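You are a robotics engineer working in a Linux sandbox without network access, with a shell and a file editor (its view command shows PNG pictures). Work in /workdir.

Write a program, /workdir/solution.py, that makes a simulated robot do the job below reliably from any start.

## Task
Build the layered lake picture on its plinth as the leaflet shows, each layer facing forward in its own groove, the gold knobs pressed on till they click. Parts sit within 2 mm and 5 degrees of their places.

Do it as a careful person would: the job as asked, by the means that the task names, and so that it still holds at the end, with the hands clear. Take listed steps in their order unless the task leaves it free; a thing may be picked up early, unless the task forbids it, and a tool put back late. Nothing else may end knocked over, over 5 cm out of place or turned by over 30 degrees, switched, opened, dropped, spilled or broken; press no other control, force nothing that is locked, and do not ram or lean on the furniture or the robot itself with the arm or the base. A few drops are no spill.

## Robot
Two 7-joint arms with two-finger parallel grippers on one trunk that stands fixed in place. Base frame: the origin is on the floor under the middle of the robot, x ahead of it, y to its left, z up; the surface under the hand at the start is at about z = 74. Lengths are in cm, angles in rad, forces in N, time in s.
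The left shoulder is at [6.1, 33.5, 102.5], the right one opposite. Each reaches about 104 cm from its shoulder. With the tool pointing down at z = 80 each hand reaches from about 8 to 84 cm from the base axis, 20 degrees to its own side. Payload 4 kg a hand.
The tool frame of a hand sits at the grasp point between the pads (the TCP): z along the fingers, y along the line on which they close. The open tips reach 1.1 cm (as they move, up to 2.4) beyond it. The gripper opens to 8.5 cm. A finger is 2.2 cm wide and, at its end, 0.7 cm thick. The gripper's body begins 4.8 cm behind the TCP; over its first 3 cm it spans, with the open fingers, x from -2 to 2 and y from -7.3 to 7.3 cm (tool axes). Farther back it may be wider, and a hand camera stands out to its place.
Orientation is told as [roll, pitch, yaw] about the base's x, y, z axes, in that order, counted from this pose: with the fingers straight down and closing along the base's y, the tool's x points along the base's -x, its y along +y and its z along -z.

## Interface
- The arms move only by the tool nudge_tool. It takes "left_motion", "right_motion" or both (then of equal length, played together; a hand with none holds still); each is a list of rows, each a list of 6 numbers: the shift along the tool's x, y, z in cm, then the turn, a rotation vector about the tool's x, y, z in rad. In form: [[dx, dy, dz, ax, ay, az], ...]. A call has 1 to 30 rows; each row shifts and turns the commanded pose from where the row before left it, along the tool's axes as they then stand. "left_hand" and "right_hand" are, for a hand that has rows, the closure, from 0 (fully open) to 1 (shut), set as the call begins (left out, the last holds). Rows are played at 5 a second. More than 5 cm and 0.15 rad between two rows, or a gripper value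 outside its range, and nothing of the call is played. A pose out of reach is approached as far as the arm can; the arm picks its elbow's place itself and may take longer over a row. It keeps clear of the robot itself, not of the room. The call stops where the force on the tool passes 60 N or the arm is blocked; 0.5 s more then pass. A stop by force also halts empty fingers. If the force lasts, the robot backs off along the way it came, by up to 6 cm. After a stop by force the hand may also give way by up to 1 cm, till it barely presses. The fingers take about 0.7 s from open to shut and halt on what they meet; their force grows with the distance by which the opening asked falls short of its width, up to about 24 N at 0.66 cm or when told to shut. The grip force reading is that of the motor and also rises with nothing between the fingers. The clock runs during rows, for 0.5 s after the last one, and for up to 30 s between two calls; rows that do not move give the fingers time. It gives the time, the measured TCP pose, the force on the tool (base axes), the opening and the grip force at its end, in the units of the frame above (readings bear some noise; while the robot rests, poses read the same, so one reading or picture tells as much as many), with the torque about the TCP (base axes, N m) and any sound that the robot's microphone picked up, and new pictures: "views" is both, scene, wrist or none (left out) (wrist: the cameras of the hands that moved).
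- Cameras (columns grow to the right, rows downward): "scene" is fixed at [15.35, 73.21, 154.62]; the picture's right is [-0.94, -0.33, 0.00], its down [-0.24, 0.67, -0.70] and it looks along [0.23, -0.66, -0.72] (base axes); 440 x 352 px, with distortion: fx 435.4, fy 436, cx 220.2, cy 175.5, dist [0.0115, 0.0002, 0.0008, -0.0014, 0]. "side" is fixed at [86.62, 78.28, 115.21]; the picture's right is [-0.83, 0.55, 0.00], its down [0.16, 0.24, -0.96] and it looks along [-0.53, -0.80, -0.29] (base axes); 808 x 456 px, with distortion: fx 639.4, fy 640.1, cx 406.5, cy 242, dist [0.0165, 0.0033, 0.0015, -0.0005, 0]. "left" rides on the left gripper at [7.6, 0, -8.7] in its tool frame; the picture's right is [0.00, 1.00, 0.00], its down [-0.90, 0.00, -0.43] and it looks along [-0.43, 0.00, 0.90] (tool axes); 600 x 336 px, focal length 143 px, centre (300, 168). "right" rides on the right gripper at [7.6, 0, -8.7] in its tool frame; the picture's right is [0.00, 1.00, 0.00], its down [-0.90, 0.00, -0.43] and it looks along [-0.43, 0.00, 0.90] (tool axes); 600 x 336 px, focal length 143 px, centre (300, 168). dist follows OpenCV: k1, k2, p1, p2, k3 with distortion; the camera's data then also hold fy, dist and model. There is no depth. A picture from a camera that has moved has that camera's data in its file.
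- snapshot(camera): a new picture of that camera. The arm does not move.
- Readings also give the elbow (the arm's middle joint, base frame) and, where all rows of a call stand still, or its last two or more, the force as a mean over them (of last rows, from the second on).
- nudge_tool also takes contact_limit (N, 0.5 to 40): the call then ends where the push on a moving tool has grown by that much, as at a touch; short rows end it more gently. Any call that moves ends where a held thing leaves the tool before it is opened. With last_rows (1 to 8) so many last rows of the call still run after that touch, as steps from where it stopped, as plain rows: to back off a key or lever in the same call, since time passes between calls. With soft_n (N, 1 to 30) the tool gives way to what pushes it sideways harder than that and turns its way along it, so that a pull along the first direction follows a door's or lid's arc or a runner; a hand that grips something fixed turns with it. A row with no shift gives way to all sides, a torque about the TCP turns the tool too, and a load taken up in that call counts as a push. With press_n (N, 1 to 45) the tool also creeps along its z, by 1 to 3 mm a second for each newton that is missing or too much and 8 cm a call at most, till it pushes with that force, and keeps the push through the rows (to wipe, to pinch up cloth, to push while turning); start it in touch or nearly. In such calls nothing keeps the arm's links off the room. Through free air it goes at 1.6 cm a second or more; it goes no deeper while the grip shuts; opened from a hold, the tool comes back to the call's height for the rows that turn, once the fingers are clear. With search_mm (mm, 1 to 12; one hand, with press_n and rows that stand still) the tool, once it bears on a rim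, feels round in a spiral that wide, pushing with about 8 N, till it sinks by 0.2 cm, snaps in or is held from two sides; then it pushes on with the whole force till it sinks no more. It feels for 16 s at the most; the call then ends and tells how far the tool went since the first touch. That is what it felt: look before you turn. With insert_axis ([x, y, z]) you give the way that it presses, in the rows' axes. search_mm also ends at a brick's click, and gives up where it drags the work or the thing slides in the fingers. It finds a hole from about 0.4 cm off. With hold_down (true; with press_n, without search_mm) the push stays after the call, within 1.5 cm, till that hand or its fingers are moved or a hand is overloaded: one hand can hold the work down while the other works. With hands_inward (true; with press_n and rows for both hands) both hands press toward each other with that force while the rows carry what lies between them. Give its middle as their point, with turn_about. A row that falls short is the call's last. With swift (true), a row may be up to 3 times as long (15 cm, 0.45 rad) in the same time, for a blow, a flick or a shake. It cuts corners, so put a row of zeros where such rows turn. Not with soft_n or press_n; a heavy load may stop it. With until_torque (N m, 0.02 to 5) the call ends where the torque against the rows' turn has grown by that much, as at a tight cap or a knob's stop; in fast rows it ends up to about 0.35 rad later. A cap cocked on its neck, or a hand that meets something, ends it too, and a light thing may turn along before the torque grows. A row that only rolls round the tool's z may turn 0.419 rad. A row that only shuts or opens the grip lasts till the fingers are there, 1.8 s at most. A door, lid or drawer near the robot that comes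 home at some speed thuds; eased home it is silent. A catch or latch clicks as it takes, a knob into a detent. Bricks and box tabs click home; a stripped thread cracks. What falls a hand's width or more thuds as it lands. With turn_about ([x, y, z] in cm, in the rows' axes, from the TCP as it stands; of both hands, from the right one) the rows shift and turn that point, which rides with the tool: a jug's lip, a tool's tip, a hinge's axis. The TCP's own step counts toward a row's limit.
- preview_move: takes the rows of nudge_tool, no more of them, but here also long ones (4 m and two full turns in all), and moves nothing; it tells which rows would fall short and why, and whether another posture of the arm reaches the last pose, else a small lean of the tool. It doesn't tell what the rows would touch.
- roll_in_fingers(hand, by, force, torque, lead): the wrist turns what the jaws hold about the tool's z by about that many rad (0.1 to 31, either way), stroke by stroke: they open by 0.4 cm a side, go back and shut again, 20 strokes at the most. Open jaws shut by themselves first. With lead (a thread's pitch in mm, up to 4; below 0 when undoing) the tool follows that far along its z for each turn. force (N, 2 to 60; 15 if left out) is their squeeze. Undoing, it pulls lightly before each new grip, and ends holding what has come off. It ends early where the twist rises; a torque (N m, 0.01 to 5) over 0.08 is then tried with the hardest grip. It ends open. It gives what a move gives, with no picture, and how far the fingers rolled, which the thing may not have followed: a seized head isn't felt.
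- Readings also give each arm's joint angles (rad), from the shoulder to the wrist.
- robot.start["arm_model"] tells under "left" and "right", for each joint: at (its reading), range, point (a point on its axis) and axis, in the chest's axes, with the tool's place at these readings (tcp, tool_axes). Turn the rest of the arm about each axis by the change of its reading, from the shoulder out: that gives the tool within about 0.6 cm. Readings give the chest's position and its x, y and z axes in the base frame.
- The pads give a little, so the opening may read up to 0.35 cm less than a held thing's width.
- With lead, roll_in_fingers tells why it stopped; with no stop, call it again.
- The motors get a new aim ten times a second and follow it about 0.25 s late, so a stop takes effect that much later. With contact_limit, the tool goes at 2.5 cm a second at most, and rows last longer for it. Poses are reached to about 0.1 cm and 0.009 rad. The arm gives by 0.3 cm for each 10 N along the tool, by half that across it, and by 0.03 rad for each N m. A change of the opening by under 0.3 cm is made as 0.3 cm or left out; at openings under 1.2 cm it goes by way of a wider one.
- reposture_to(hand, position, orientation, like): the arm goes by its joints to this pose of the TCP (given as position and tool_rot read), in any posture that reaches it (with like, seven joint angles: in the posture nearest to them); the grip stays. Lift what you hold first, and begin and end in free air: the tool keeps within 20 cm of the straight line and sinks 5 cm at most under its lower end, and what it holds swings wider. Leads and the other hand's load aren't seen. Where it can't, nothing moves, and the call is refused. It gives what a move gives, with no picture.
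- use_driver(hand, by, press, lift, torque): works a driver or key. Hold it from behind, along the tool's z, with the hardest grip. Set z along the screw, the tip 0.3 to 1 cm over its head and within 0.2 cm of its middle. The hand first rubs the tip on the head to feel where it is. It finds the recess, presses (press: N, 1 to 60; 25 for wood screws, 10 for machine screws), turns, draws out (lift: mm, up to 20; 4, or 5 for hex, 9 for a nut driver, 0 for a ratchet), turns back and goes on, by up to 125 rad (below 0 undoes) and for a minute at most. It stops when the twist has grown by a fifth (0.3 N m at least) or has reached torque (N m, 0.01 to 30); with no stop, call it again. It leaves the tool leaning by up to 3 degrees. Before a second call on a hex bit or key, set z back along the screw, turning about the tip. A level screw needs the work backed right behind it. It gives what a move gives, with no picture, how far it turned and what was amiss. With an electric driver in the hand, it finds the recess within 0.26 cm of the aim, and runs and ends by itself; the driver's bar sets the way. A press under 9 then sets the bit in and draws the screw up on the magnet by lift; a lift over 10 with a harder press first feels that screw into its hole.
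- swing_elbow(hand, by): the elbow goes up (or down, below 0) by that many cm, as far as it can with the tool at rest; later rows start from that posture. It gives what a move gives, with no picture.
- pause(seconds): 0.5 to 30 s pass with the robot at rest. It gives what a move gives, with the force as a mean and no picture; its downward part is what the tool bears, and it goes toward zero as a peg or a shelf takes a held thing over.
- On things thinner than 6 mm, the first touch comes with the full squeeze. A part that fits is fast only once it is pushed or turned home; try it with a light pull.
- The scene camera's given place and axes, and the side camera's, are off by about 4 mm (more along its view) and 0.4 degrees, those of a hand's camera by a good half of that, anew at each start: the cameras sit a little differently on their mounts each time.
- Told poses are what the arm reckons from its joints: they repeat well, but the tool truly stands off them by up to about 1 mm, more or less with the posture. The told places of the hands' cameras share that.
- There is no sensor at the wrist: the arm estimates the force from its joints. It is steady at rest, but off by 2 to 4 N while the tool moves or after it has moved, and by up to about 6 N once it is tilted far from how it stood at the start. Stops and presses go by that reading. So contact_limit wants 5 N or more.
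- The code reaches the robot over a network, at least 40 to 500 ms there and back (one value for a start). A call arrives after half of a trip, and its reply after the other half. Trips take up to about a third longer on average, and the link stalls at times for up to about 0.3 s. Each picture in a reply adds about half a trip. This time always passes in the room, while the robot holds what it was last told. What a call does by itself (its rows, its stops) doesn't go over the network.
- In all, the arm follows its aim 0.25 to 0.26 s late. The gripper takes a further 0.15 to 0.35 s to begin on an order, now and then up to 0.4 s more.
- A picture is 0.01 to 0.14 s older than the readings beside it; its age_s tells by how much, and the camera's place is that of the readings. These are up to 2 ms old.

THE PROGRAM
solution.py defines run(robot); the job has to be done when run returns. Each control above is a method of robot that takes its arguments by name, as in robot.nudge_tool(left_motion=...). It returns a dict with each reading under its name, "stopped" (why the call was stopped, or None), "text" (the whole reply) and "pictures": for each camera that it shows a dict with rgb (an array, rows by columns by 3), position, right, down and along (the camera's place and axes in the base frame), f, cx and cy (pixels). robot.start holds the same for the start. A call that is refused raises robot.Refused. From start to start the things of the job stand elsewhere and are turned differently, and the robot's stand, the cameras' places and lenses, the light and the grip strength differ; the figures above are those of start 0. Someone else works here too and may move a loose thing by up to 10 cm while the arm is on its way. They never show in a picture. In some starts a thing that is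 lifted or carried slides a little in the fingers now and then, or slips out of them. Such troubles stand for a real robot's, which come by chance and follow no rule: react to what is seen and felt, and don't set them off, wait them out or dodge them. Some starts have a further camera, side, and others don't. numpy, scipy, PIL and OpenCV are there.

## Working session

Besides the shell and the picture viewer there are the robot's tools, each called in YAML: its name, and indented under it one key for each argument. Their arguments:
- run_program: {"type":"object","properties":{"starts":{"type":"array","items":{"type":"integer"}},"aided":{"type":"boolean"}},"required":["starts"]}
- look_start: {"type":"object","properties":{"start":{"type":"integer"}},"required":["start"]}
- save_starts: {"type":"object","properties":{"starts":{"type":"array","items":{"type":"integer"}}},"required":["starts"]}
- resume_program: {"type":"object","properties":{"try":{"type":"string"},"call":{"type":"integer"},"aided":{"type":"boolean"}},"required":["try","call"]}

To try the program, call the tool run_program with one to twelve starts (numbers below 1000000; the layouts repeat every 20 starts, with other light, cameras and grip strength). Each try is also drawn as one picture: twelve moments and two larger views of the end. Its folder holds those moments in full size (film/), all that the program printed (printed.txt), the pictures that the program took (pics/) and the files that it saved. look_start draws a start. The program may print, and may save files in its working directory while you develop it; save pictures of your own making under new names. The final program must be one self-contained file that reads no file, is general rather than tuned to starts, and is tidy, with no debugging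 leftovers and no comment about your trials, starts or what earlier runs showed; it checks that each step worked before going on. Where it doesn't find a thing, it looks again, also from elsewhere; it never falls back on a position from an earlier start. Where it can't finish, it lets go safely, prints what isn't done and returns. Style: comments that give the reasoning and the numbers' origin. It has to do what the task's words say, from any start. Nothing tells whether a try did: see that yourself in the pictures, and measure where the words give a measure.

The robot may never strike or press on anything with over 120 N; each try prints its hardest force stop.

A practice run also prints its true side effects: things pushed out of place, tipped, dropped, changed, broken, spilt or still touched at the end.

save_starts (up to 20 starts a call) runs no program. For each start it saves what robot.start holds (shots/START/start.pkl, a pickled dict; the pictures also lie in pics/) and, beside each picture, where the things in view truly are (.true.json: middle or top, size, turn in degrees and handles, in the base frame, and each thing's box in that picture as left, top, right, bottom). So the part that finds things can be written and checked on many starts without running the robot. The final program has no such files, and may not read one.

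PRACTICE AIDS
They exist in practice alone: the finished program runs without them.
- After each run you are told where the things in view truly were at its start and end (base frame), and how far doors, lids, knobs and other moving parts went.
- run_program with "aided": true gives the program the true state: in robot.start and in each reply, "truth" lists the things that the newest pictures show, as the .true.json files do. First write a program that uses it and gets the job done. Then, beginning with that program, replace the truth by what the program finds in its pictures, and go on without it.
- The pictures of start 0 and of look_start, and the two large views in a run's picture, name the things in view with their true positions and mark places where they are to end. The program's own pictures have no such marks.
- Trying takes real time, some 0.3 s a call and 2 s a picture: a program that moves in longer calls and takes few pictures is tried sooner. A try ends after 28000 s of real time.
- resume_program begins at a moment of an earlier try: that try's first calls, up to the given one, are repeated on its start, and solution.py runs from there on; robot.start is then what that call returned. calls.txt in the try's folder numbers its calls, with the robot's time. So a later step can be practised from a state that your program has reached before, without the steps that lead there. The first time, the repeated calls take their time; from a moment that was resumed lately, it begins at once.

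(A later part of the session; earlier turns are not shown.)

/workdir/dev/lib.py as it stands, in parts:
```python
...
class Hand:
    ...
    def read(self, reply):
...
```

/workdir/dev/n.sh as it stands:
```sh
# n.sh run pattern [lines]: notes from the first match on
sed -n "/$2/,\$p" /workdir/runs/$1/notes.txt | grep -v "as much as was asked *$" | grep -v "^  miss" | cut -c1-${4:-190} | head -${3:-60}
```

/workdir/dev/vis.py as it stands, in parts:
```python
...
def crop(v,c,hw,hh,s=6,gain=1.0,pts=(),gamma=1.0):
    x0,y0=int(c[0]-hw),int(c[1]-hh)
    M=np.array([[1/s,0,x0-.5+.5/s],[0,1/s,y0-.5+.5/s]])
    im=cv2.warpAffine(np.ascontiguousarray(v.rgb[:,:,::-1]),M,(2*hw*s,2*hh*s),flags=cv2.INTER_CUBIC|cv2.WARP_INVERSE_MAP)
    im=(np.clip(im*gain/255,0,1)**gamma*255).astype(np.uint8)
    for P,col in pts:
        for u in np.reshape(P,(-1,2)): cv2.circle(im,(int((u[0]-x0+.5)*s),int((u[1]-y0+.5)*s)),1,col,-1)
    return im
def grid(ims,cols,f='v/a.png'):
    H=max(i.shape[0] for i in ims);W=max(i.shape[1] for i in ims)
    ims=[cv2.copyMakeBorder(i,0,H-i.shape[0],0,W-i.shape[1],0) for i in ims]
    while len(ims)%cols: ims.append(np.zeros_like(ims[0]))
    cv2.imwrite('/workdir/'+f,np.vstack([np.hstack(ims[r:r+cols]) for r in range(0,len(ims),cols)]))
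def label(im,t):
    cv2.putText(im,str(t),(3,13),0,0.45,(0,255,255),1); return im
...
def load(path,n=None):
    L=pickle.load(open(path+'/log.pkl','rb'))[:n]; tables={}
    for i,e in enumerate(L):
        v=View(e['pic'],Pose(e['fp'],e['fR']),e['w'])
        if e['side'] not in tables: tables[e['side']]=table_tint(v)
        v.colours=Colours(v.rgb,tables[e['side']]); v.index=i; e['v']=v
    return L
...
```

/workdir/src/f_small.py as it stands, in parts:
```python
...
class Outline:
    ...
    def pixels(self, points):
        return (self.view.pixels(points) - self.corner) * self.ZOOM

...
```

run_program:
  starts: [440,443,444,446,448,449,451,453,454,456,457,459]
  aided: true

```text
start 440: the program ran to its end; ended at 609 s after 343 calls; force stops 0; side effects: none; picture: runs/037_start440/film.png
truly, at the start (base frame, cm): picture plinth middle [31.8, 3.7, 75.2], turned 86.0 degrees; grooved frame side middle [46.5, -16.3, 81.5], turned -90.0 degrees; grooved frame side middle [46.5, -23.3, 81.5], turned -90.0 degrees; window mount middle [30.7, 27.7, 79.6], turned -92.0 degrees; reeds layer middle [38.2, 27.5, 79.6], turned -92.0 degrees; boat layer middle [45.8, 27.3, 79.6], turned -92.0 degrees; lake layer middle [26.9, 27.8, 79.6], turned -92.0 degrees; pines layer middle [49.6, 27.2, 79.6], turned -92.0 degrees; mountain layer middle [34.5, 27.6, 79.6], turned -92.0 degrees; sky layer middle [42.0, 27.4, 79.6], turned -92.0 degrees; open top plate middle [39.0, -31.3, 75.9], turned 0.0 degrees; pegged paper rose middle [27.6, -26.4, 76.1], turned -43.0 degrees; pegged paper rose middle [32.4, -9.2, 75.3], turned 166.0 degrees; gold knob middle [38.6, -25.0, 75.8], turned -116.0 degrees; gold knob middle [32.4, -25.3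, 75.8], turned 178.0 degrees; picture layer board middle [38.2, 27.5, 75.0], turned -92.0 degrees
truly, at the end (base frame, cm): picture plinth middle [31.8, 3.6, 75.2], turned 86.0 degrees; grooved frame side middle [30.9, 10.5, 81.5], turned -94.0 degrees; grooved frame side middle [30.0, -2.9, 81.5], turned 86.0 degrees; window mount middle [32.8, 3.7, 81.2], turned 86.0 degrees; reeds layer middle [32.0, 3.7, 81.2], turned 86.0 degrees; boat layer middle [31.2, 3.8, 81.2], turned 86.0 degrees; lake layer middle [30.4, 3.8, 81.2], turned 86.0 degrees; pines layer middle [29.6, 3.9, 81.2], turned 86.0 degrees; mountain layer middle [28.8, 3.9, 81.2], turned 86.0 degrees; sky layer middle [28.0, 4.0, 81.2], turned 86.0 degrees; open top plate middle [30.4, 3.8, 86.5], turned 86.0 degrees; pegged paper rose middle [35.1, -0.6, 76.4], turned 24.0 degrees; pegged paper rose middle [35.6, 7.4, 76.4], turned -109.0 degrees; gold knob middle [29.9, -3.2, 87.9], turned -83.0 degrees; gold knob middle [30.9, 10.7, 87.9], turned -133.0 degrees; cardboard base middle [39.7, -44.3, 74.5], turned 96.0 degrees
The lake picture is built.

start 443: the program ran to its end; ended at 565 s after 344 calls; force stops 0; side effects: none; picture: runs/037_start443/film.png
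truly, at the start (base frame, cm): picture plinth middle [38.5, 2.4, 75.2], turned 67.0 degrees; grooved frame side middle [51.5, -16.2, 81.5], turned -90.0 degrees; grooved frame side middle [51.5, -23.2, 81.5], turned -90.0 degrees; window mount middle [36.4, 28.5, 79.6], turned -90.0 degrees; reeds layer middle [44.0, 28.5, 79.6], turned -90.0 degrees; boat layer middle [51.6, 28.5, 79.6], turned -90.0 degrees; lake layer middle [32.6, 28.5, 79.6], turned -90.0 degrees; pines layer middle [55.4, 28.5, 79.6], turned -90.0 degrees; mountain layer middle [40.2, 28.5, 79.6], turned -90.0 degrees; sky layer middle [47.8, 28.5, 79.6], turned -90.0 degrees; open top plate middle [44.0, -31.3, 75.9], turned 0.0 degrees; pegged paper rose middle [46.6, -11.4, 76.1], turned 76.0 degrees; pegged paper rose middle [41.2, -11.3, 76.1], turned -106.0 degrees; gold knob middle [30.7, -28.7, 75.8], turned -105.0 degrees; gold knob middle [41.4, -18.4, 75.8], turned 70.0 degrees; picture frame board middle [44.0, -23.5, 75.2], turned -90.0 degrees
truly, at the end (base frame, cm): picture plinth middle [38.5, 2.3, 75.2], turned 67.0 degrees; grooved frame side middle [39.9, 9.1, 81.5], turned -113.0 degrees; grooved frame side middle [34.6, -3.3, 81.5], turned 67.0 degrees; window mount middle [39.5, 2.0, 81.2], turned 67.0 degrees; reeds layer middle [38.8, 2.3, 81.2], turned 67.0 degrees; boat layer middle [38.0, 2.7, 81.2], turned 67.0 degrees; lake layer middle [37.3, 3.0, 81.2], turned 67.0 degrees; pines layer middle [36.6, 3.3, 81.2], turned 67.0 degrees; mountain layer middle [35.8, 3.6, 81.2], turned 67.0 degrees; sky layer middle [35.1, 3.9, 81.2], turned 67.0 degrees; open top plate middle [37.2, 2.9, 86.5], turned 67.0 degrees; pegged paper rose middle [40.3, -2.7, 76.4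], turned 80.0 degrees; pegged paper rose middle [43.4, 4.6, 76.4], turned -68.0 degrees; gold knob middle [40.0, 9.3, 87.9], turned -57.0 degrees; gold knob middle [34.5, -3.5, 87.9], turned 101.0 degrees; cardboard base middle [46.1, -43.8, 74.5], turned 94.0 degrees
The lake picture is built.

start 444: the program ran to its end; ended at 648 s after 378 calls; force stops 0; side effects: none; picture: runs/037_start444/film.png
truly, at the start (base frame, cm): picture plinth middle [42.7, -3.1, 75.2], turned 119.0 degrees; grooved frame side middle [46.5, -22.0, 81.5], turned -91.0 degrees; grooved frame side middle [46.4, -29.0, 81.5], turned -91.0 degrees; window mount middle [31.4, 23.5, 79.6], turned -90.0 degrees; reeds layer middle [39.0, 23.5, 79.6], turned -90.0 degrees; boat layer middle [46.6, 23.5, 79.6], turned -90.0 degrees; lake layer middle [27.6, 23.5, 79.6], turned -90.0 degrees; pines layer middle [50.4, 23.5, 79.6], turned -90.0 degrees; mountain layer middle [35.2, 23.5, 79.6], turned -90.0 degrees; sky layer middle [42.8, 23.5, 79.6], turned -90.0 degrees; open top plate middle [38.8, -36.9, 75.9], turned -1.0 degrees; pegged paper rose middle [30.1, -19.9, 76.4], turned -35.0 degrees; pegged paper rose middle [40.1, -23.4, 76.1], turned 178.0 degrees; gold knob middle [26.5, -30.8, 75.8], turned 90.0 degrees; gold knob middle [29.0, -10.7, 75.0], turned 160.0 degrees; picture layer board middle [39.0, 23.5, 75.0], turned -90.0 degrees
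truly, at the end (base frame, cm): picture plinth middle [42.2, -2.8, 75.2], turned 118.0 degrees; grooved frame side middle [37.8, 2.4, 81.5], turned -62.0 degrees; grooved frame side middle [44.2, -9.4, 81.5], turned 118.0 degrees; window mount middle [43.2, -2.4, 81.2], turned 118.0 degrees; reeds layer middle [42.5, -2.7, 81.2], turned 118.0 degrees; boat layer middle [41.7, -3.1, 81.2], turned 118.0 degrees; lake layer middle [41.0, -3.5, 81.2], turned 118.0 degrees; pines layer middle [40.3, -3.9, 81.2], turned 118.0 degrees; mountain layer middle [39.6, -4.2, 81.2], turned 118.0 degrees; sky layer middle [38.9, -4.6, 81.2], turned 118.0 degrees; open top plate middle [41.0, -3.5, 86.5], turned 118.0 degrees; pegged paper rose middle [47.2, -4.7, 76.4], turned 163.0 degrees; pegged paper rose middle [43.5, 2.4, 76.4], turned -135.0 degrees; gold knob middle [37.7, 2.7, 87.9], turned 118.0 degrees; gold knob middle [44.3, -9.6, 87.9], turned 151.0 degrees; cardboard base middle [38.5, -49.3, 74.5], turned 91.0 degrees
!! set_rose the fingers closed to 1.73 cm, not 2.20
!! set_rose the pink rose is easier for the other hand
The lake picture is built.

start 446: the program ran to its end; ended at 1237 s after 645 calls; force stops 0; side effects: none; picture: runs/037_start446/film.png
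truly, at the start (base frame, cm): picture plinth middle [55.6, 3.3, 75.2], turned 14.0 degrees; grooved frame side middle [60.3, -16.6, 81.5], turned -91.0 degrees; grooved frame side middle [60.1, -23.6, 81.5], turned -91.0 degrees; window mount middle [44.2, 26.6, 79.6], turned -93.0 degrees; reeds layer middle [51.8, 26.3, 79.6], turned -93.0 degrees; boat layer middle [59.4, 25.9, 79.6], turned -93.0 degrees; lake layer middle [40.4, 26.8, 79.6], turned -93.0 degrees; pines layer middle [63.2, 25.7, 79.6], turned -93.0 degrees; mountain layer middle [48.0, 26.4, 79.6], turned -93.0 degrees; sky layer middle [55.6, 26.1, 79.6], turned -93.0 degrees; open top plate middle [52.4, -31.4, 75.9], turned -1.0 degrees; pegged paper rose middle [49.5, -9.8, 74.8], turned 55.0 degrees; pegged paper rose middle [39.1, -25.8, 76.1], turned 37.0 degrees; gold knob middle [56.9, -9.7, 74.9], turned 174.0 degrees; gold knob middle [44.3, -9.8, 74.9], turned -2.0 degrees; picture frame board middle [52.6, -23.6, 75.2], turned -91.0 degrees
truly, at the end (base frame, cm): picture plinth middle [55.6, 3.3, 75.2], turned 14.0 degrees; grooved frame side middle [61.8, 6.3, 81.5], turned -166.0 degrees; grooved frame side middle [48.8, 3.1, 81.5], turned 14.0 degrees; window mount middle [55.9, 2.3, 81.2], turned 14.0 degrees; reeds layer middle [55.7, 3.1, 81.2], turned 14.0 degrees; boat layer middle [55.5, 3.9, 81.2], turned 14.0 degrees; lake layer middle [55.3, 4.7, 81.2], turned 14.0 degrees; pines layer middle [55.1, 5.5, 81.2], turned 14.0 degrees; mountain layer middle [54.9, 6.3, 81.2], turned 14.0 degrees; sky layer middle [54.7, 7.0, 81.2], turned 14.0 degrees; open top plate middle [55.3, 4.7, 86.5], turned 14.0 degrees; pegged paper rose middle [49.5, -9.8, 74.8], turned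 55.0 degrees; pegged paper rose middle [63.8, 2.6, 77.7], turned 131.0 degrees; gold knob middle [48.5, 3.0, 87.9], turned -105.0 degrees; gold knob middle [62.0, 6.4, 87.9], turned 92.0 degrees; cardboard base middle [52.7, -44.3, 74.5], turned 88.0 degrees
!! set_layer the part slipped out of the left hand
!! set_rose the green rose isn't in its hole
!! set_rose the green rose can't be gripped as it lies
!! set_rose out of the right hand's reach
!! set_rose out of the left hand's reach
!! set_rose out of the right hand's reach
!! set_rose out of the left hand's reach
!! set_rose out of the right hand's reach
!! set_rose out of the left hand's reach
!! set_rose out of the right hand's reach
!! set_rose out of the left hand's reach
!! set_rose out of the right hand's reach
!! set_rose out of the left hand's reach
Stopped: out of the left hand's reach. Not done: the green rose, the pink rose.

start 448: the program ran to its end; ended at 560 s after 346 calls; force stops 0; side effects: none; picture: runs/037_start448/film.png
truly, at the start (base frame, cm): picture plinth middle [52.0, -2.4, 75.2], turned -83.0 degrees; grooved frame side middle [56.5, -21.2, 81.5], turned -90.0 degrees; grooved frame side middle [56.5, -28.2, 81.5], turned -90.0 degrees; window mount middle [39.2, 23.5, 79.6], turned -88.0 degrees; reeds layer middle [46.8, 23.8, 79.6], turned -88.0 degrees; boat layer middle [54.4, 24.0, 79.6], turned -88.0 degrees; lake layer middle [35.4, 23.4, 79.6], turned -88.0 degrees; pines layer middle [58.2, 24.1, 79.6], turned -88.0 degrees; mountain layer middle [43.0, 23.7, 79.6], turned -88.0 degrees; sky layer middle [50.6, 23.9, 79.6], turned -88.0 degrees; open top plate middle [49.0, -36.3, 75.9], turned 0.0 degrees; pegged paper rose middle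 [47.8, -25.7, 76.1], turned 95.0 degrees; pegged paper rose middle [34.1, -21.6, 75.3], turned -17.0 degrees; gold knob middle [38.0, -10.4, 75.0], turned 126.0 degrees; gold knob middle [36.0, -35.5, 75.8], turned 106.0 degrees; picture frame board middle [49.0, -28.5, 75.2], turned -90.0 degrees
truly, at the end (base frame, cm): picture plinth middle [52.1, -2.3, 75.2], turned -83.0 degrees; grooved frame side middle [52.7, 4.5, 81.5], turned -83.0 degrees; grooved frame side middle [54.3, -8.7, 81.5], turned 97.0 degrees; window mount middle [51.1, -2.4, 81.2], turned -83.0 degrees; reeds layer middle [51.9, -2.3, 81.2], turned -83.0 degrees; boat layer middle [52.7, -2.2, 81.2], turned -83.0 degrees; lake layer middle [53.5, -2.1, 81.2], turned -83.0 degrees; pines layer middle [54.3, -2.0, 81.2], turned -83.0 degrees; mountain layer middle [55.1, -1.9, 81.2], turned -83.0 degrees; sky layer middle [55.9, -1.8, 81.2], turned -83.0 degrees; open top plate middle [53.5, -2.1, 86.5], turned 97.0 degrees; pegged paper rose middle [48.1, 1.2, 76.4], turned 143.0 degrees; pegged paper rose middle [49.0, -6.7, 76.4], turned 54.0 degrees; gold knob middle [52.6, 4.8, 87.9], turned 133.0 degrees; gold knob middle [54.4, -9.0, 87.9], turned 132.0 degrees; cardboard base middle [46.2, -48.2, 74.5], turned 88.0 degrees
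The lake picture is built.

start 449: the program ran to its end; ended at 605 s after 335 calls; force stops 0; side effects: none; picture: runs/037_start449/film.png
truly, at the start (base frame, cm): picture plinth middle [36.1, -9.3, 75.2], turned 95.0 degrees; grooved frame side middle [51.5, -26.2, 81.5], turned -90.0 degrees; grooved frame side middle [51.5, -33.2, 81.5], turned -90.0 degrees; window mount middle [37.3, 17.3, 79.6], turned -97.0 degrees; reeds layer middle [44.8, 16.3, 79.6], turned -97.0 degrees; boat layer middle [52.4, 15.4, 79.6], turned -97.0 degrees; lake layer middle [33.5, 17.7, 79.6], turned -97.0 degrees; pines layer middle [56.2, 14.9, 79.6], turned -97.0 degrees; mountain layer middle [41.1, 16.8, 79.6], turned -97.0 degrees; sky layer middle [48.6, 15.9, 79.6], turned -97.0 degrees; open top plate middle [44.0, -41.3, 75.9], turned 0.0 degrees; pegged paper rose middle [29.7, -36.4, 75.3], turned 46.0 degrees; pegged paper rose middle [31.0, -24.0, 76.1], turned -117.0 degrees; gold knob middle [37.5, -21.5, 75.8], turned 27.0 degrees; gold knob middle [44.5, -30.4, 75.8], turned 97.0 degrees; picture layer board middle [44.8, 16.3, 75.0], turned -97.0 degrees
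truly, at the end (base frame, cm): picture plinth middle [35.9, -9.0, 75.2], turned 89.0 degrees; grooved frame side middle [34.7, -2.3, 81.5], turned -91.0 degrees; grooved frame side middle [34.5, -15.7, 81.5], turned 89.0 degrees; window mount middle [37.0, -9.1, 81.2], turned 89.0 degrees; reeds layer middle [36.2, -9.0, 81.2], turned 89.0 degrees; boat layer middle [35.4, -9.0, 81.2], turned 89.0 degrees; lake layer middle [34.6, -9.0, 81.2], turned 89.0 degrees; pines layer middle [33.8, -9.0, 81.2], turned 89.0 degrees; mountain layer middle [32.9, -9.0, 81.2], turned 89.0 degrees; sky layer middle [32.2, -9.0, 81.2], turned 89.0 degrees; open top plate middle [34.5, -9.1, 86.5], turned 89.0 degrees; pegged paper rose middle [39.4, -13.1, 76.4], turned 106.0 degrees; pegged paper rose middle [39.6, -5.1, 76.4], turned -61.0 degrees; gold knob middle [34.5, -16.0, 87.9], turned 81.0 degrees; gold knob middle [34.7, -2.1, 87.9], turned 133.0 degrees; cardboard base middle [41.2, -53.6, 74.5], turned 90.0 degrees
The lake picture is built.

start 451: the program ran to its end; ended at 646 s after 410 calls; force stops 0; side effects: none; picture: runs/037_start451/film.png
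truly, at the start (base frame, cm): picture plinth middle [37.0, -11.4, 75.2], turned 6.0 degrees; grooved frame side middle [46.7, -32.0, 81.5], turned -92.0 degrees; grooved frame side middle [46.5, -39.0, 81.5], turned -92.0 degrees; window mount middle [30.3, 12.7, 79.6], turned -99.0 degrees; reeds layer middle [37.9, 11.6, 79.6], turned -99.0 degrees; boat layer middle [45.4, 10.4, 79.6], turned -99.0 degrees; lake layer middle [26.6, 13.3, 79.6], turned -99.0 degrees; pines layer middle [49.1, 9.8, 79.6], turned -99.0 degrees; mountain layer middle [34.1, 12.1, 79.6], turned -99.0 degrees; sky layer middle [41.6, 11.0, 79.6], turned -99.0 degrees; open top plate middle [38.7, -46.8, 75.9], turned -2.0 degrees; pegged paper rose middle [33.3, -39.9, 76.1], turned 63.0 degrees; pegged paper rose middle [26.9, -43.5, 76.1], turned -1.0 degrees; gold knob middle [39.9, -24.2, 75.0], turned -47.0 degrees; gold knob middle [26.1, -32.2, 75.8], turned 148.0 degrees; picture layer board middle [37.9, 11.6, 75.0], turned -99.0 degrees
truly, at the end (base frame, cm): picture plinth middle [37.0, -11.4, 75.2], turned 6.0 degrees; grooved frame side middle [43.6, -9.3, 81.5], turned -174.0 degrees; grooved frame side middle [30.3, -10.7, 81.5], turned 6.0 degrees; window mount middle [37.2, -12.4, 81.2], turned 6.0 degrees; reeds layer middle [37.2, -11.6, 81.2], turned 6.0 degrees; boat layer middle [37.1, -10.8, 81.2], turned 6.0 degrees; lake layer middle [37.0, -10.0, 81.2], turned 6.0 degrees; pines layer middle [36.9, -9.2, 81.2], turned 6.0 degrees; mountain layer middle [36.8, -8.4, 81.2], turned 6.0 degrees; sky layer middle [36.7, -7.7, 81.2], turned 6.0 degrees; open top plate middle [36.9, -10.1, 86.5], turned 6.0 degrees; pegged paper rose middle [33.5, -15.4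, 76.4], turned 80.0 degrees; pegged paper rose middle [41.3, -14.6, 76.4], turned 20.0 degrees; gold knob middle [43.8, -9.3, 87.9], turned -43.0 degrees; gold knob middle [30.0, -10.7, 87.9], turned 173.0 degrees; cardboard base middle [39.0, -58.9, 74.5], turned 90.0 degrees
!! set_knob out of the right hand's reach
The lake picture is built.

start 453: the program ran to its end; ended at 797 s after 427 calls; force stops 0; side effects: none; picture: runs/037_start453/film.png
truly, at the start (base frame, cm): picture plinth middle [43.8, 8.6, 75.2], turned -26.0 degrees; grooved frame side middle [46.9, -10.5, 81.5], turned -86.0 degrees; grooved frame side middle [47.3, -17.5, 81.5], turned -86.0 degrees; window mount middle [31.4, 33.5, 79.6], turned -90.0 degrees; reeds layer middle [39.0, 33.5, 79.6], turned -90.0 degrees; boat layer middle [46.6, 33.5, 79.6], turned -90.0 degrees; lake layer middle [27.6, 33.5, 79.6], turned -90.0 degrees; pines layer middle [50.4, 33.5, 79.6], turned -90.0 degrees; mountain layer middle [35.2, 33.5, 79.6], turned -90.0 degrees; sky layer middle [42.8, 33.5, 79.6], turned -90.0 degrees; open top plate middle [40.4, -26.0, 75.9], turned 4.0 degrees; pegged paper rose middle [24.6, -17.7, 74.8], turned -106.0 degrees; pegged paper rose middle [41.0, -19.3, 76.1], turned -12.0 degrees; gold knob middle [31.6, -16.5, 75.8], turned 115.0 degrees; gold knob middle [22.9, -6.1, 74.9], turned 84.0 degrees; picture frame board middle [39.9, -18.2, 75.2], turned -86.0 degrees
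truly, at the end (base frame, cm): picture plinth middle [43.7, 8.7, 75.2], turned -26.0 degrees; grooved frame side middle [38.3, 12.9, 81.5], turned -26.0 degrees; grooved frame side middle [50.3, 7.0, 81.5], turned 154.0 degrees; window mount middle [43.2, 7.8, 81.2], turned -26.0 degrees; reeds layer middle [43.6, 8.5, 81.2], turned -26.0 degrees; boat layer middle [43.9, 9.3, 81.2], turned -26.0 degrees; lake layer middle [44.3, 9.9, 81.2], turned -26.0 degrees; pines layer middle [44.6, 10.6, 81.2], turned -26.0 degrees; mountain layer middle [45.0, 11.4, 81.2], turned -26.0 degrees; sky layer middle [45.3, 12.1, 81.2], turned -26.0 degrees; open top plate middle [44.3, 10.0, 86.5], turned -26.0 degrees; pegged paper rose middle [38.4, 7.2, 76.4], turned 109.0 degrees; pegged paper rose middle [45.7, 3.7, 76.4], turned -41.0 degrees; gold knob middle [50.5, 6.9, 87.9], turned 144.0 degrees; gold knob middle [38.0, 13.0, 87.9], turned -81.0 degrees; cardboard base middle [38.0, -39.4, 74.5], turned 95.0 degrees
The lake picture is built.

start 454: the program ran to its end; ended at 614 s after 354 calls; force stops 0; side effects: none; picture: runs/037_start454/film.png
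truly, at the start (base frame, cm): picture plinth middle [50.0, 1.8, 75.2], turned 177.0 degrees; grooved frame side middle [61.5, -16.2, 81.5], turned -90.0 degrees; grooved frame side middle [61.5, -23.2, 81.5], turned -90.0 degrees; window mount middle [46.4, 27.3, 79.6], turned -82.0 degrees; reeds layer middle [53.9, 28.3, 79.6], turned -82.0 degrees; boat layer middle [61.4, 29.3, 79.6], turned -82.0 degrees; lake layer middle [42.6, 26.8, 79.6], turned -82.0 degrees; pines layer middle [65.2, 29.8, 79.6], turned -82.0 degrees; mountain layer middle [50.1, 27.8, 79.6], turned -82.0 degrees; sky layer middle [57.7, 28.8, 79.6], turned -82.0 degrees; open top plate middle [54.0, -31.3, 75.9], turned 0.0 degrees; pegged paper rose middle [52.9, -10.3, 75.3], turned 143.0 degrees; pegged paper rose middle [41.3, -27.0, 76.1], turned 56.0 degrees; gold knob middle [41.8, -10.0, 75.0], turned -159.0 degrees; gold knob middle [54.9, -21.0, 75.8], turned 40.0 degrees; picture layer board middle [53.9, 28.3, 75.0], turned -82.0 degrees
truly, at the end (base frame, cm): picture plinth middle [50.1, 1.6, 75.2], turned 176.0 degrees; grooved frame side middle [43.3, 0.7, 81.5], turned -4.0 degrees; grooved frame side middle [56.7, -0.3, 81.5], turned 176.0 degrees; window mount middle [50.1, 2.6, 81.2], turned 176.0 degrees; reeds layer middle [50.1, 1.8, 81.2], turned 176.0 degrees; boat layer middle [50.0, 1.0, 81.2], turned 176.0 degrees; lake layer middle [50.0, 0.2, 81.2], turned 176.0 degrees; pines layer middle [49.9, -0.6, 81.2], turned 176.0 degrees; mountain layer middle [49.9, -1.4, 81.2], turned 176.0 degrees; sky layer middle [49.8, -2.2, 81.2], turned 176.0 degrees; open top plate middle [49.9, 0.2, 86.5], turned -4.0 degrees; pegged paper rose middle [54.3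, 4.9, 76.4], turned -79.0 degrees; pegged paper rose middle [46.3, 5.4, 76.4], turned 47.0 degrees; gold knob middle [56.9, -0.3, 87.9], turned -164.0 degrees; gold knob middle [43.0, 0.7, 87.9], turned 72.0 degrees; cardboard base middle [51.4, -44.4, 74.5], turned 95.0 degrees
The lake picture is built.

start 456: the program ran to its end; ended at 776 s after 396 calls; force stops 0; side effects: none; picture: runs/037_start456/film.png
truly, at the start (base frame, cm): picture plinth middle [43.0, -7.5, 75.2], turned -90.0 degrees; grooved frame side middle [49.5, -25.9, 81.5], turned -88.0 degrees; grooved frame side middle [49.7, -32.9, 81.5], turned -88.0 degrees; window mount middle [35.3, 16.4, 79.6], turned -86.0 degrees; reeds layer middle [42.8, 16.9, 79.6], turned -86.0 degrees; boat layer middle [50.4, 17.5, 79.6], turned -86.0 degrees; lake layer middle [31.5, 16.1, 79.6], turned -86.0 degrees; pines layer middle [54.2, 17.7, 79.6], turned -86.0 degrees; mountain layer middle [39.1, 16.6, 79.6], turned -86.0 degrees; sky layer middle [46.6, 17.2, 79.6], turned -86.0 degrees; open top plate middle [42.5, -41.1, 75.9], turned 2.0 degrees; pegged paper rose middle [33.1, -15.2, 75.3], turned 94.0 degrees; pegged paper rose middle [41.5, -34.2, 76.1], turned 115.0 degrees; gold knob middle [30.0, -36.9, 75.8], turned -86.0 degrees; gold knob middle [47.0, -19.1, 74.9], turned -6.0 degrees; picture layer board middle [42.8, 16.9, 75.0], turned -86.0 degrees
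truly, at the end (base frame, cm): picture plinth middle [43.2, -7.5, 75.2], turned -91.0 degrees; grooved frame side middle [44.7, -0.8, 81.5], turned -90.0 degrees; grooved frame side middle [44.5, -14.2, 81.5], turned 89.0 degrees; window mount middle [42.1, -7.5, 81.2], turned -91.0 degrees; reeds layer middle [43.0, -7.5, 81.2], turned -91.0 degrees; boat layer middle [43.8, -7.5, 81.2], turned -91.0 degrees; lake layer middle [44.6, -7.5, 81.2], turned -91.0 degrees; pines layer middle [45.3, -7.5, 81.2], turned -91.0 degrees; mountain layer middle [46.1, -7.6, 81.2], turned -91.0 degrees; sky layer middle [46.9, -7.5, 81.2], turned -91.0 degrees; open top plate middle [44.5, -7.5, 86.5], turned 89.0 degrees; pegged paper rose middle [39.7, -3.4, 76.4], turned 148.0 degrees; pegged paper rose middle [39.5, -11.5, 76.4], turned -171.0 degrees; gold knob middle [44.5, -14.5, 87.9], turned -40.0 degrees; gold knob middle [44.7, -0.6, 87.9], turned -138.0 degrees; cardboard base middle [44.0, -54.0, 74.5], turned 90.0 degrees
!! set_knob the gold knob has rolled away
The lake picture is built.

start 457: the program ran to its end; ended at 601 s after 353 calls; force stops 0; side effects: none; picture: runs/037_start457/film.png
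truly, at the start (base frame, cm): picture plinth middle [42.6, 6.0, 75.2], turned -75.0 degrees; grooved frame side middle [45.1, -11.9, 81.5], turned -92.0 degrees; grooved frame side middle [44.8, -18.9, 81.5], turned -92.0 degrees; window mount middle [29.7, 32.8, 79.6], turned -95.0 degrees; reeds layer middle [37.2, 32.1, 79.6], turned -95.0 degrees; boat layer middle [44.8, 31.4, 79.6], turned -95.0 degrees; lake layer middle [25.9, 33.1, 79.6], turned -95.0 degrees; pines layer middle [48.6, 31.1, 79.6], turned -95.0 degrees; mountain layer middle [33.5, 32.4, 79.6], turned -95.0 degrees; sky layer middle [41.0, 31.7, 79.6], turned -95.0 degrees; open top plate middle [37.0, -26.6, 75.9], turned -2.0 degrees; pegged paper rose middle [31.2, -1.4, 75.3], turned 29.0 degrees; pegged paper rose middle [41.0, -7.9, 76.1], turned -83.0 degrees; gold knob middle [26.6, -20.9, 75.8], turned 178.0 degrees; gold knob middle [24.9, -9.7, 75.8], turned -20.0 degrees; picture frame board middle [37.3, -18.8, 75.2], turned -92.0 degrees
truly, at the end (base frame, cm): picture plinth middle [42.7, 5.9, 75.2], turned -75.0 degrees; grooved frame side middle [42.3, 12.8, 81.5], turned -75.0 degrees; grooved frame side middle [45.8, -0.2, 81.5], turned 105.0 degrees; window mount middle [41.8, 5.7, 81.2], turned -75.0 degrees; reeds layer middle [42.5, 5.9, 81.2], turned -75.0 degrees; boat layer middle [43.2, 6.1, 81.2], turned -75.0 degrees; lake layer middle [44.0, 6.3, 81.2], turned -75.0 degrees; pines layer middle [44.8, 6.5, 81.2], turned -75.0 degrees; mountain layer middle [45.6, 6.8, 81.2], turned -75.0 degrees; sky layer middle [46.4, 6.9, 81.2], turned -75.0 degrees; open top plate middle [44.0, 6.3, 86.5], turned 105.0 degrees; pegged paper rose middle [38.2,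 8.8, 76.4], turned 44.0 degrees; pegged paper rose middle [40.3, 1.1, 76.4], turned -91.0 degrees; gold knob middle [45.9, -0.4, 87.9], turned -146.0 degrees; gold knob middle [42.2, 13.0, 87.9], turned -22.0 degrees; cardboard base middle [40.2, -38.8, 74.5], turned 89.0 degrees
The lake picture is built.

start 459: the program ran to its end; ended at 599 s after 346 calls; force stops 0; side effects: none; picture: runs/037_start459/film.png
truly, at the start (base frame, cm): picture plinth middle [37.3, -7.0, 75.2], turned 3.0 degrees; grooved frame side middle [51.5, -26.3, 81.5], turned -90.0 degrees; grooved frame side middle [51.5, -33.3, 81.5], turned -90.0 degrees; window mount middle [35.0, 16.2, 79.6], turned -80.0 degrees; reeds layer middle [42.5, 17.6, 79.6], turned -80.0 degrees; boat layer middle [50.0, 18.9, 79.6], turned -80.0 degrees; lake layer middle [31.3, 15.6, 79.6], turned -80.0 degrees; pines layer middle [53.7, 19.5, 79.6], turned -80.0 degrees; mountain layer middle [38.8, 16.9, 79.6], turned -80.0 degrees; sky layer middle [46.2, 18.2, 79.6], turned -80.0 degrees; open top plate middle [44.0, -41.3, 75.9], turned 0.0 degrees; pegged paper rose middle [51.8, -16.9, 75.3], turned -73.0 degrees; pegged paper rose middle [29.8, -18.1, 75.3], turned -117.0 degrees; gold knob middle [32.0, -38.7, 75.8], turned 88.0 degrees; gold knob middle [37.6, -35.2, 75.8], turned -36.0 degrees; picture layer board middle [42.5, 17.6, 75.0], turned -80.0 degrees
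truly, at the end (base frame, cm): picture plinth middle [37.2, -7.0, 75.2], turned 3.0 degrees; grooved frame side middle [30.4, -5.9, 81.5], turned 3.0 degrees; grooved frame side middle [43.9, -5.2, 81.5], turned -177.0 degrees; window mount middle [37.3, -8.0, 81.2], turned 3.0 degrees; reeds layer middle [37.3, -7.2, 81.2], turned 3.0 degrees; boat layer middle [37.2, -6.3, 81.2], turned 3.0 degrees; lake layer middle [37.2, -5.6, 81.2], turned 3.0 degrees; pines layer middle [37.1, -4.7, 81.2], turned 3.0 degrees; mountain layer middle [37.1, -3.9, 81.2], turned 3.0 degrees; sky layer middle [37.0, -3.2, 81.2], turned 3.0 degrees; open top plate middle [37.1, -5.5, 86.5], turned 3.0 degrees; pegged paper rose middle [33.3, -10.8, 76.4], turned -102.0 degrees; pegged paper rose middle [41.4, -10.4, 76.4], turned -154.0 degrees; gold knob middle [44.1, -5.2, 87.9], turned 145.0 degrees; gold knob middle [30.2, -5.9, 87.9], turned 20.0 degrees; cardboard base middle [47.9, -54.1, 74.5], turned 87.0 degrees
The lake picture is built.
```

```bash
cd /workdir; sh dev/n.sh 037_start446 "== set_rose" 50 230
```

```text
== set_rose ['green rose', 1] right 442 t830
  small green rose 126 [ 35.39 -26.04  74.37] [-0.44  0.76  0.47] cost 1.92 lead 0.38
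  way None [60.31  0.82 75.65] lean 30 pick 32 put 30 False [-0.    0.    1.76]
   before swing [ 0.88  1.44  1.85  1.96 -1.34  1.77 -3.06]
   #450 t849 swing r {'hand': 'right', 'by': 30} [ 47.19 -29.52  82.04] F [-0.7 -0.9 -1.8] w 6.99 right hand out of reach, approached as far as the arm can: row 1 [ 0.88  1.44  1.85  1.97 -1.34  1.77 -3.06]
  before grip [-0.05  0.23 -0.31]
   before swing [ 1.58  0.89  1.11  2.36 -0.54  0.42  1.96]
   #454 t866 swing r {'hand': 'right', 'by': 30} [ 34.59 -24.65  80.33] F [-0.2 -1.2 -0.4] w 3.39 right hand out of reach, approached as far as the arm can: row 1 [0.99 0.6  0.21 2.34 0.88 0.56 0.45]
  gripped 2.23 13 N [-0.08 -0.02 -0.04]
  ~true in hand 128 pegged paper rose [-0.01 -0.18  1.71] tilt 154
  ~true in hand 129 pegged paper rose [-0.13 -0.26  1.78] tilt 129
  plinth 129 [ 0.13  0.06 -0.08] -0.09 [0.01 0.01] 79 92
  front 129 [-0.05 -0.05 -0.03] 0.02541603995248352 [0.02 0.03] 36 40
  rim -0.51
  search [ 0.29 -0.07  0.47] 0.32 0.19
  rose top 1.05
  pressed, top 0.42
  small green rose 131 [61.2   1.14 76.35] [-0.57  0.06  0.82] cost 1.95 lead 0.14
  small green rose 133 [61.22  1.23 76.3 ] [-0.57  0.    0.82] cost 1.95 lead 0.07
!! set_rose the green rose isn't in its hole 487 
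== set_rose ['green rose', 1] right 489 t940
  small green rose 137 [61.19  1.22 76.31] [-0.57  0.    0.82] cost 1.73 lead 0.17
  small green rose 139 [61.21  1.25 76.3 ] [-0.57  0.    0.82] cost 1.93 lead 0.12
  shove [57.53 -0.53 79.97] [66.    0.96 79.97] lean 14
!! set_rose the green rose can't be gripped as it lies 503 
== set_rose ['green rose', 1] right 505 t983
  not green rose [60.48  0.45 77.67] 0 False
  not green rose [64.07  3.21 75.7 ] 0 False
!! set_rose out of the right hand's reach 515 
== set_rose ['green rose', 1] left 517 t1003
  not green rose [60.48  0.45 77.67] 0 False
  not green rose [64.13  3.29 75.7 ] 0 False
!! set_rose out of the left hand's reach 530 
== set_rose ['green rose', 1] right 532 t1028
  not green rose [60.48  0.45 77.67] 0 False
  not green rose [64.13  3.3  75.7 ] 0 False
!! set_rose out of the right hand's reach 543 
== set_rose ['green rose', 1] left 545 t1052
  not green rose [60.48  0.45 77.67] 0 False
  not green rose [64.17  3.32 75.7 ] 0 False
!! set_rose out of the left hand's reach 558 
== set_rose ['green rose', 1] right 560 t1079
  not green rose [60.48  0.45 77.67] 0 False
  not green rose [64.05  3.29 75.7 ] 0 False
!! set_rose out of the right hand's reach 571 
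== set_rose ['green rose', 1] left 573 t1104
  not green rose [60.48  0.45 77.67] 0 False
  not green rose [64.2   3.27 75.7 ] 0 False
!! set_rose out of the left hand's reach 586 
== set_rose ['green rose', 1] right 588 t1129
```

```bash
cd /workdir; cat > dev/t103.py <<'E'
exec(open('/workdir/dev/vis.py').read())
L=load('runs/037_start446')
for i in range(121,146):
    e=L[i]; print(i,e['tag'],e['side'],e['v'].tool.p,[(t['centre'],t['tilt']) for t in e['truth'] if 'rose' in t['name']])
ims=[]
for i in (124,125,126,127,128,129,130,131,133,137,139,140):
    v=L[i]['v']; r=[t for t in L[i]['truth'] if 'rose' in t['name'] and abs(t['centre'][0]-49.5)>0.5]
    c=v.pixels(np.array(r[0]['centre'])) if r else (300,168)
    ims.append(label(crop(v,c,30,24,5,1.3),i))
grid(ims,4)
E
python3 dev/t103.py; cat src/f_small.py | sed -n 1,150p
```

```text
121 take_small<fetch_small right [ 49.99 -25.93  80.94] [([49.5, -9.8, 74.8], 62), ([34.8, -25.5, 75.3], 153)]
122 close_on<take right [ 49.97 -25.98  77.44] [([49.5, -9.8, 74.8], 62), ([34.8, -25.5, 75.3], 153)]
123 hover<place_knob right [59.02 -0.81 92.06] [([49.5, -9.8, 74.8], 62), ([34.8, -25.5, 75.3], 153)]
124 close_looks<inspect right [ 33.28 -37.67  82.27] [([49.5, -9.8, 74.8], 62), ([34.8, -25.5, 75.3], 153)]
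125 close_looks<inspect right [ 35.72 -25.73  82.09] [([49.5, -9.8, 74.8], 62), ([34.8, -25.5, 75.3], 153)]
126 close_looks<inspect right [ 47.19 -29.62  82.02] [([49.5, -9.8, 74.8], 62), ([34.8, -25.5, 75.3], 153)]
127 take_small<fetch_small right [ 34.53 -24.74  80.31] [([49.5, -9.8, 74.8], 62), ([34.8, -25.5, 75.3], 153)]
128 close_on<take right [ 34.6  -24.72  76.75] [([49.5, -9.8, 74.8], 62), ([34.9, -25.6, 75.3], 154)]
129 hover<set_rose right [61.45 -3.49 82.21] [([49.5, -9.8, 74.8], 62), ([61.0, -2.8, 80.6], 129)]
130 close_looks<inspect right [52.38 -8.75 83.26] [([49.5, -9.8, 74.8], 62), ([60.9, 1.3, 77.7], 180)]
131 close_looks<inspect right [68.33 -8.72 83.14] [([49.5, -9.8, 74.8], 62), ([60.9, 1.3, 77.7], 180)]
132 close_looks<inspect right [52.82 -8.37 83.11] [([49.5, -9.8, 74.8], 62), ([60.9, 1.3, 77.7], 180)]
133 close_looks<inspect right [68.86 -8.42 83.11] [([49.5, -9.8, 74.8], 62), ([60.9, 1.3, 77.7], 180)]
134 attempt<build right [68.83 -8.41 83.11] [([49.5, -9.8, 74.8], 62), ([60.9, 1.3, 77.7], 180)]
135 look_down<locate right [ 42.65 -10.22 103.51] [([49.5, -9.8, 74.8], 62), ([60.9, 1.3, 77.7], 180)]
136 close_looks<inspect right [52.47 -9.13 83.97] [([49.5, -9.8, 74.8], 62), ([60.9, 1.3, 77.7], 180)]
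137 close_looks<inspect right [68.4  -9.1  83.92] [([49.5, -9.8, 74.8], 62), ([60.9, 1.3, 77.7], 180)]
138 close_looks<inspect right [52.85 -8.36 83.06] [([49.5, -9.8, 74.8], 62), ([60.9, 1.3, 77.7], 180)]
139 close_looks<inspect right [68.82 -8.35 83.01] [([49.5, -9.8, 74.8], 62), ([60.9, 1.3, 77.7], 180)]
140 attempt<build right [62.95  0.39 84.05] [([49.5, -9.8, 74.8], 62), ([63.8, 2.6, 77.7], 180)]
141 look_down<locate right [ 42.64 -10.24 103.5 ] [([49.5, -9.8, 74.8], 62), ([63.8, 2.6, 77.7], 180)]
142 close_looks<inspect right [52.46 -9.08 83.96] [([49.5, -9.8, 74.8], 62), ([63.8, 2.6, 77.7], 180)]
143 close_looks<inspect right [68.46 -9.08 83.95] [([49.5, -9.8, 74.8], 62), ([63.8, 2.6, 77.7], 180)]
144 look_down<locate right [ 54.53 -10.26 103.56] [([49.5, -9.8, 74.8], 62), ([63.8, 2.6, 77.7], 180)]
145 look_down<locate right [ 40.07  17.3  103.41] [([49.5, -9.8, 74.8], 62), ([63.8, 2.6, 77.7], 180)]


# ---------------------------------------------------------------- knobs and roses

def rings(profile, n=24):
    """Points on circles about the z axis, one circle for each (radius, height)."""
    angle = np.arange(n) * 2 * np.pi / n
    return np.concatenate([np.c_[r * np.cos(angle), r * np.sin(angle), np.full(n, z)] for r, z in profile])


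def along(axis, p=(0, 0, 0)):
    """A frame with this z axis and a level y axis."""
    heading, tilt = np.arctan2(axis[1], axis[0]), np.arccos(np.clip(axis[2], -1, 1))
    return Pose(p, about_z(heading) @ turn([0, tilt, 0]))


PEG = 1.3                                                 # the length of a rose's peg
LEVELS = TABLE + np.array([0, BOARD[2], PLINTH[2]])       # what a small part may rest on


class Knob:
    """A round part's frame lies at the end that goes first onto its seat; z runs to its top."""
    name, hues = "gold knob", (-95, -58)
    width, height = 1.9, 2.0            # between the pads; from end to end
    middle = 1.0                        # height of the coloured body's middle
    body = rings([(0.95, 0), (0.95, 1.7), (0.86, 1.91), (0.65, 2.0)])
    blur = np.full(len(body), 0.04)     # how far the outline may stray from these points
    peg, solid = None, body
    flank = (0.0, 1.8)                  # from where to where the pads can bear on it
    rests = ((0, 0), (90, 0))           # how it can safely be put down: its tilt, and how far it is left to drop
    tilts = (0, 90, 180)                # the ways in which it can rest on a level top
    propped = ()                        # those in which it can lean on a board's edge
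    ready = (0,)                        # those from which it can be taken to its seat: here, deep in the pads


class PinkRose:
    name, hues = "pink rose", (0, 50)
    width, height, middle = 2.2, 2.6, 1.9
    body = rings([(0.88, 1.3), (1.15, 2.3), (0.6, 2.6)])
    blur = np.repeat([0.04, 0.15, 0.15], 24)        # the disc under the petals is truly round
    peg = rings([(0.29, 0), (0.29, 1.3)], 8)
    solid = np.r_[peg, rings([(0.88, 1.3), (1.1, 1.5), (1.1, 2.6)])]
    flank = (1.5, 2.6)
    rests = ((62, 0), (90, 0), (90, 0.6), (102, 0.3))       # tilted further, it rolls back on its head
    tilts = ready = (0, 62, 90, 180)
    propped = (35,)


class GreenRose(PinkRose):
    name, hues = "green rose", (-100, -62)


class Outline:
    """The blob of a small part's colour round a point in a picture, enlarged for finer edges."""
    ZOOM = 3
    WAYS = rings([(1, 0)])[:, :2]

    def __init__(self, view, point, kind, table):
        self.view = view
        self.scale = self.ZOOM * view.f / view.camera.inv(point)[2]        # enlarged pixels per cm
        half = int(3.6 * self.scale)
        self.corner = view.pixels(point) - half / self.ZOOM
        steps = np.arange(2 * half + 1) / self.ZOOM
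        self.colours = Colours(view.sample(self.corner + np.stack(np.meshgrid(steps, steps), -1)), table)
        self.wood = self.colours.dyed(-62, -20, 0.16)
        dyed = ndimage.binary_opening(self.colours.dyed(*kind.hues, 0.24), iterations=2)
        blobs, _ = ndimage.label(ndimage.binary_closing(dyed, iterations=2))
        rows, columns = np.indices(blobs.shape)
        shares = np.bincount(blobs[np.hypot(rows - half, columns - half) < 1.6 * self.scale])
        shares[0] = 0
        self.mask = ndimage.binary_fill_holes(blobs == shares.argmax()) & (shares.max() > 0)
        self.area = self.mask.sum() / self.scale ** 2
        if self.mask.any():
            self.reach = (np.argwhere(self.mask)[:, ::-1] @ self.WAYS.T).max(0) + 0.5

    def pixels(self, points):
        return (self.view.pixels(points) - self.corner) * self.ZOOM

    def drawn(self, points):
        hull = cv2.convexHull(np.round(self.pixels(points) * 16).astype(np.int32))
        return cv2.fillConvexPoly(np.zeros(self.mask.shape, np.uint8), hull, 1, shift=4) > 0

    def equations(self, pose, kind):
        """For each way out of the blob: how a shift moves the model's outline, and how far it has to go."""
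        world = pose(kind.body)
        reach = self.pixels(world) @ self.WAYS.T
        outermost = reach.argmax(0)
        middle = pose([0, 0, kind.middle])
        slopes = (self.pixels(middle + 0.01 * np.eye(3)) - self.pixels(middle)) / 0.01
        return np.c_[self.WAYS @ slopes.T, self.reach - reach.max(0)] / (kind.blur[outermost, None] * self.scale)

    def mismatch(self, pose, kind):
        """The area (square cm) on which picture and model disagree, less what speaks for the model."""
        body = self.drawn(pose(kind.body))
        wrong = (body ^ self.mask).sum() / self.scale ** 2
        facing = unit(pose.p - self.view.camera.p) @ pose.R[:, 2]       # 1 if the lower end faces the camera
        if kind.peg is None:
            # A knob's hole is far darker than the face round it.
            hole, face = (np.median(self.view.sample(self.pixels(pose(rings([(r, 0)], 8))), self.colours.light))
                          for r in (0.12, 0.68))
            return wrong - 4 * max(facing - 0.1, 0) * (min(face - hole, 1.0) - 0.3)
        # A peg is a thin strip of wood; wood that goes on beside it is something else.
        free = ~body | (facing > 0)
        peg = self.drawn(pose(kind.peg)) & free
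        beside = self.drawn(pose(kind.peg * [2.6, 2.6, 1])) & free & ~peg
        score = (peg & ~self.wood).sum() - (peg & self.wood).sum() + (beside & self.wood).sum()
        return wrong + 2 * score / self.scale ** 2


def fit_small(outlines, kind, middle, axis):
    """The pose with this axis that fits the outlines best."""
    pose = along(axis, middle - kind.middle * axis)
    for _ in range(3):
        rows = np.concatenate([outline.equations(pose, kind) for outline in outlines])
        weight = 1 / np.sqrt(1 + (rows[:, 3:] / 2) ** 2)
        pose = pose.shifted(np.linalg.lstsq(rows[:, :3] * weight, rows[:, 3] * weight[:, 0], rcond=0.02)[0])
    return pose


def lowest(pose, kind):
    return pose(kind.solid)[:, 2].min()


def pose_small(outlines, kind, middle):
    """Try the ways in which the part can rest. Returns the best pose, its cost and its lead over any unlike one."""
    def trial(tilt, heading):
        pose = fit_small(outlines, kind, middle, tilted(tilt, heading))
        afloat = max(np.abs(LEVELS - lowest(pose, kind)).min() - 0.3, 0)
        cost = np.mean([outline.mismatch(pose, kind) for outline in outlines]) + 2 * afloat + 0.2 * (tilt in kind.propped)
        return cost, tilt, heading, pose

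    trials = [trial(tilt, heading) for tilt in kind.tilts + kind.propped for heading in headings(tilt, 15)]
    _, tilt, heading, _ = min(trials, key=lambda t: t[0])
    cost, _, _, pose = min((trial(tilt, heading + more) for more in range(-9, 10, 3)), key=lambda t: t[0])
    rival = min(t[0] for t in trials if t[3].R[:, 2] @ pose.R[:, 2] < 0.5)
    return pose, cost, rival - cost


def goldness(outlines):
    """Above 0 for a knob, below for the green rose: their hues are close, but the knob is redder."""
    colours = np.concatenate([o.colours.tint[ndimage.binary_erosion(o.mask, iterations=5)] for o in outlines])
    bright = colours[colours[:, 2] >= np.median(colours[:, 2])]
    return np.median(bright[:, 0] + 0.2 * bright[:, 1]) - 0.11


def small_spots(view, kind, boxes, middle):
    """Where blobs of about this part's colour and size lie on the table, the likeliest first."""
    colours = view.colours
    blobs, _ = ndimage.label(ndimage.binary_opening(colours.dyed(*kind.hues, 0.25), np.ones((2, 2))))
    spots = []
```

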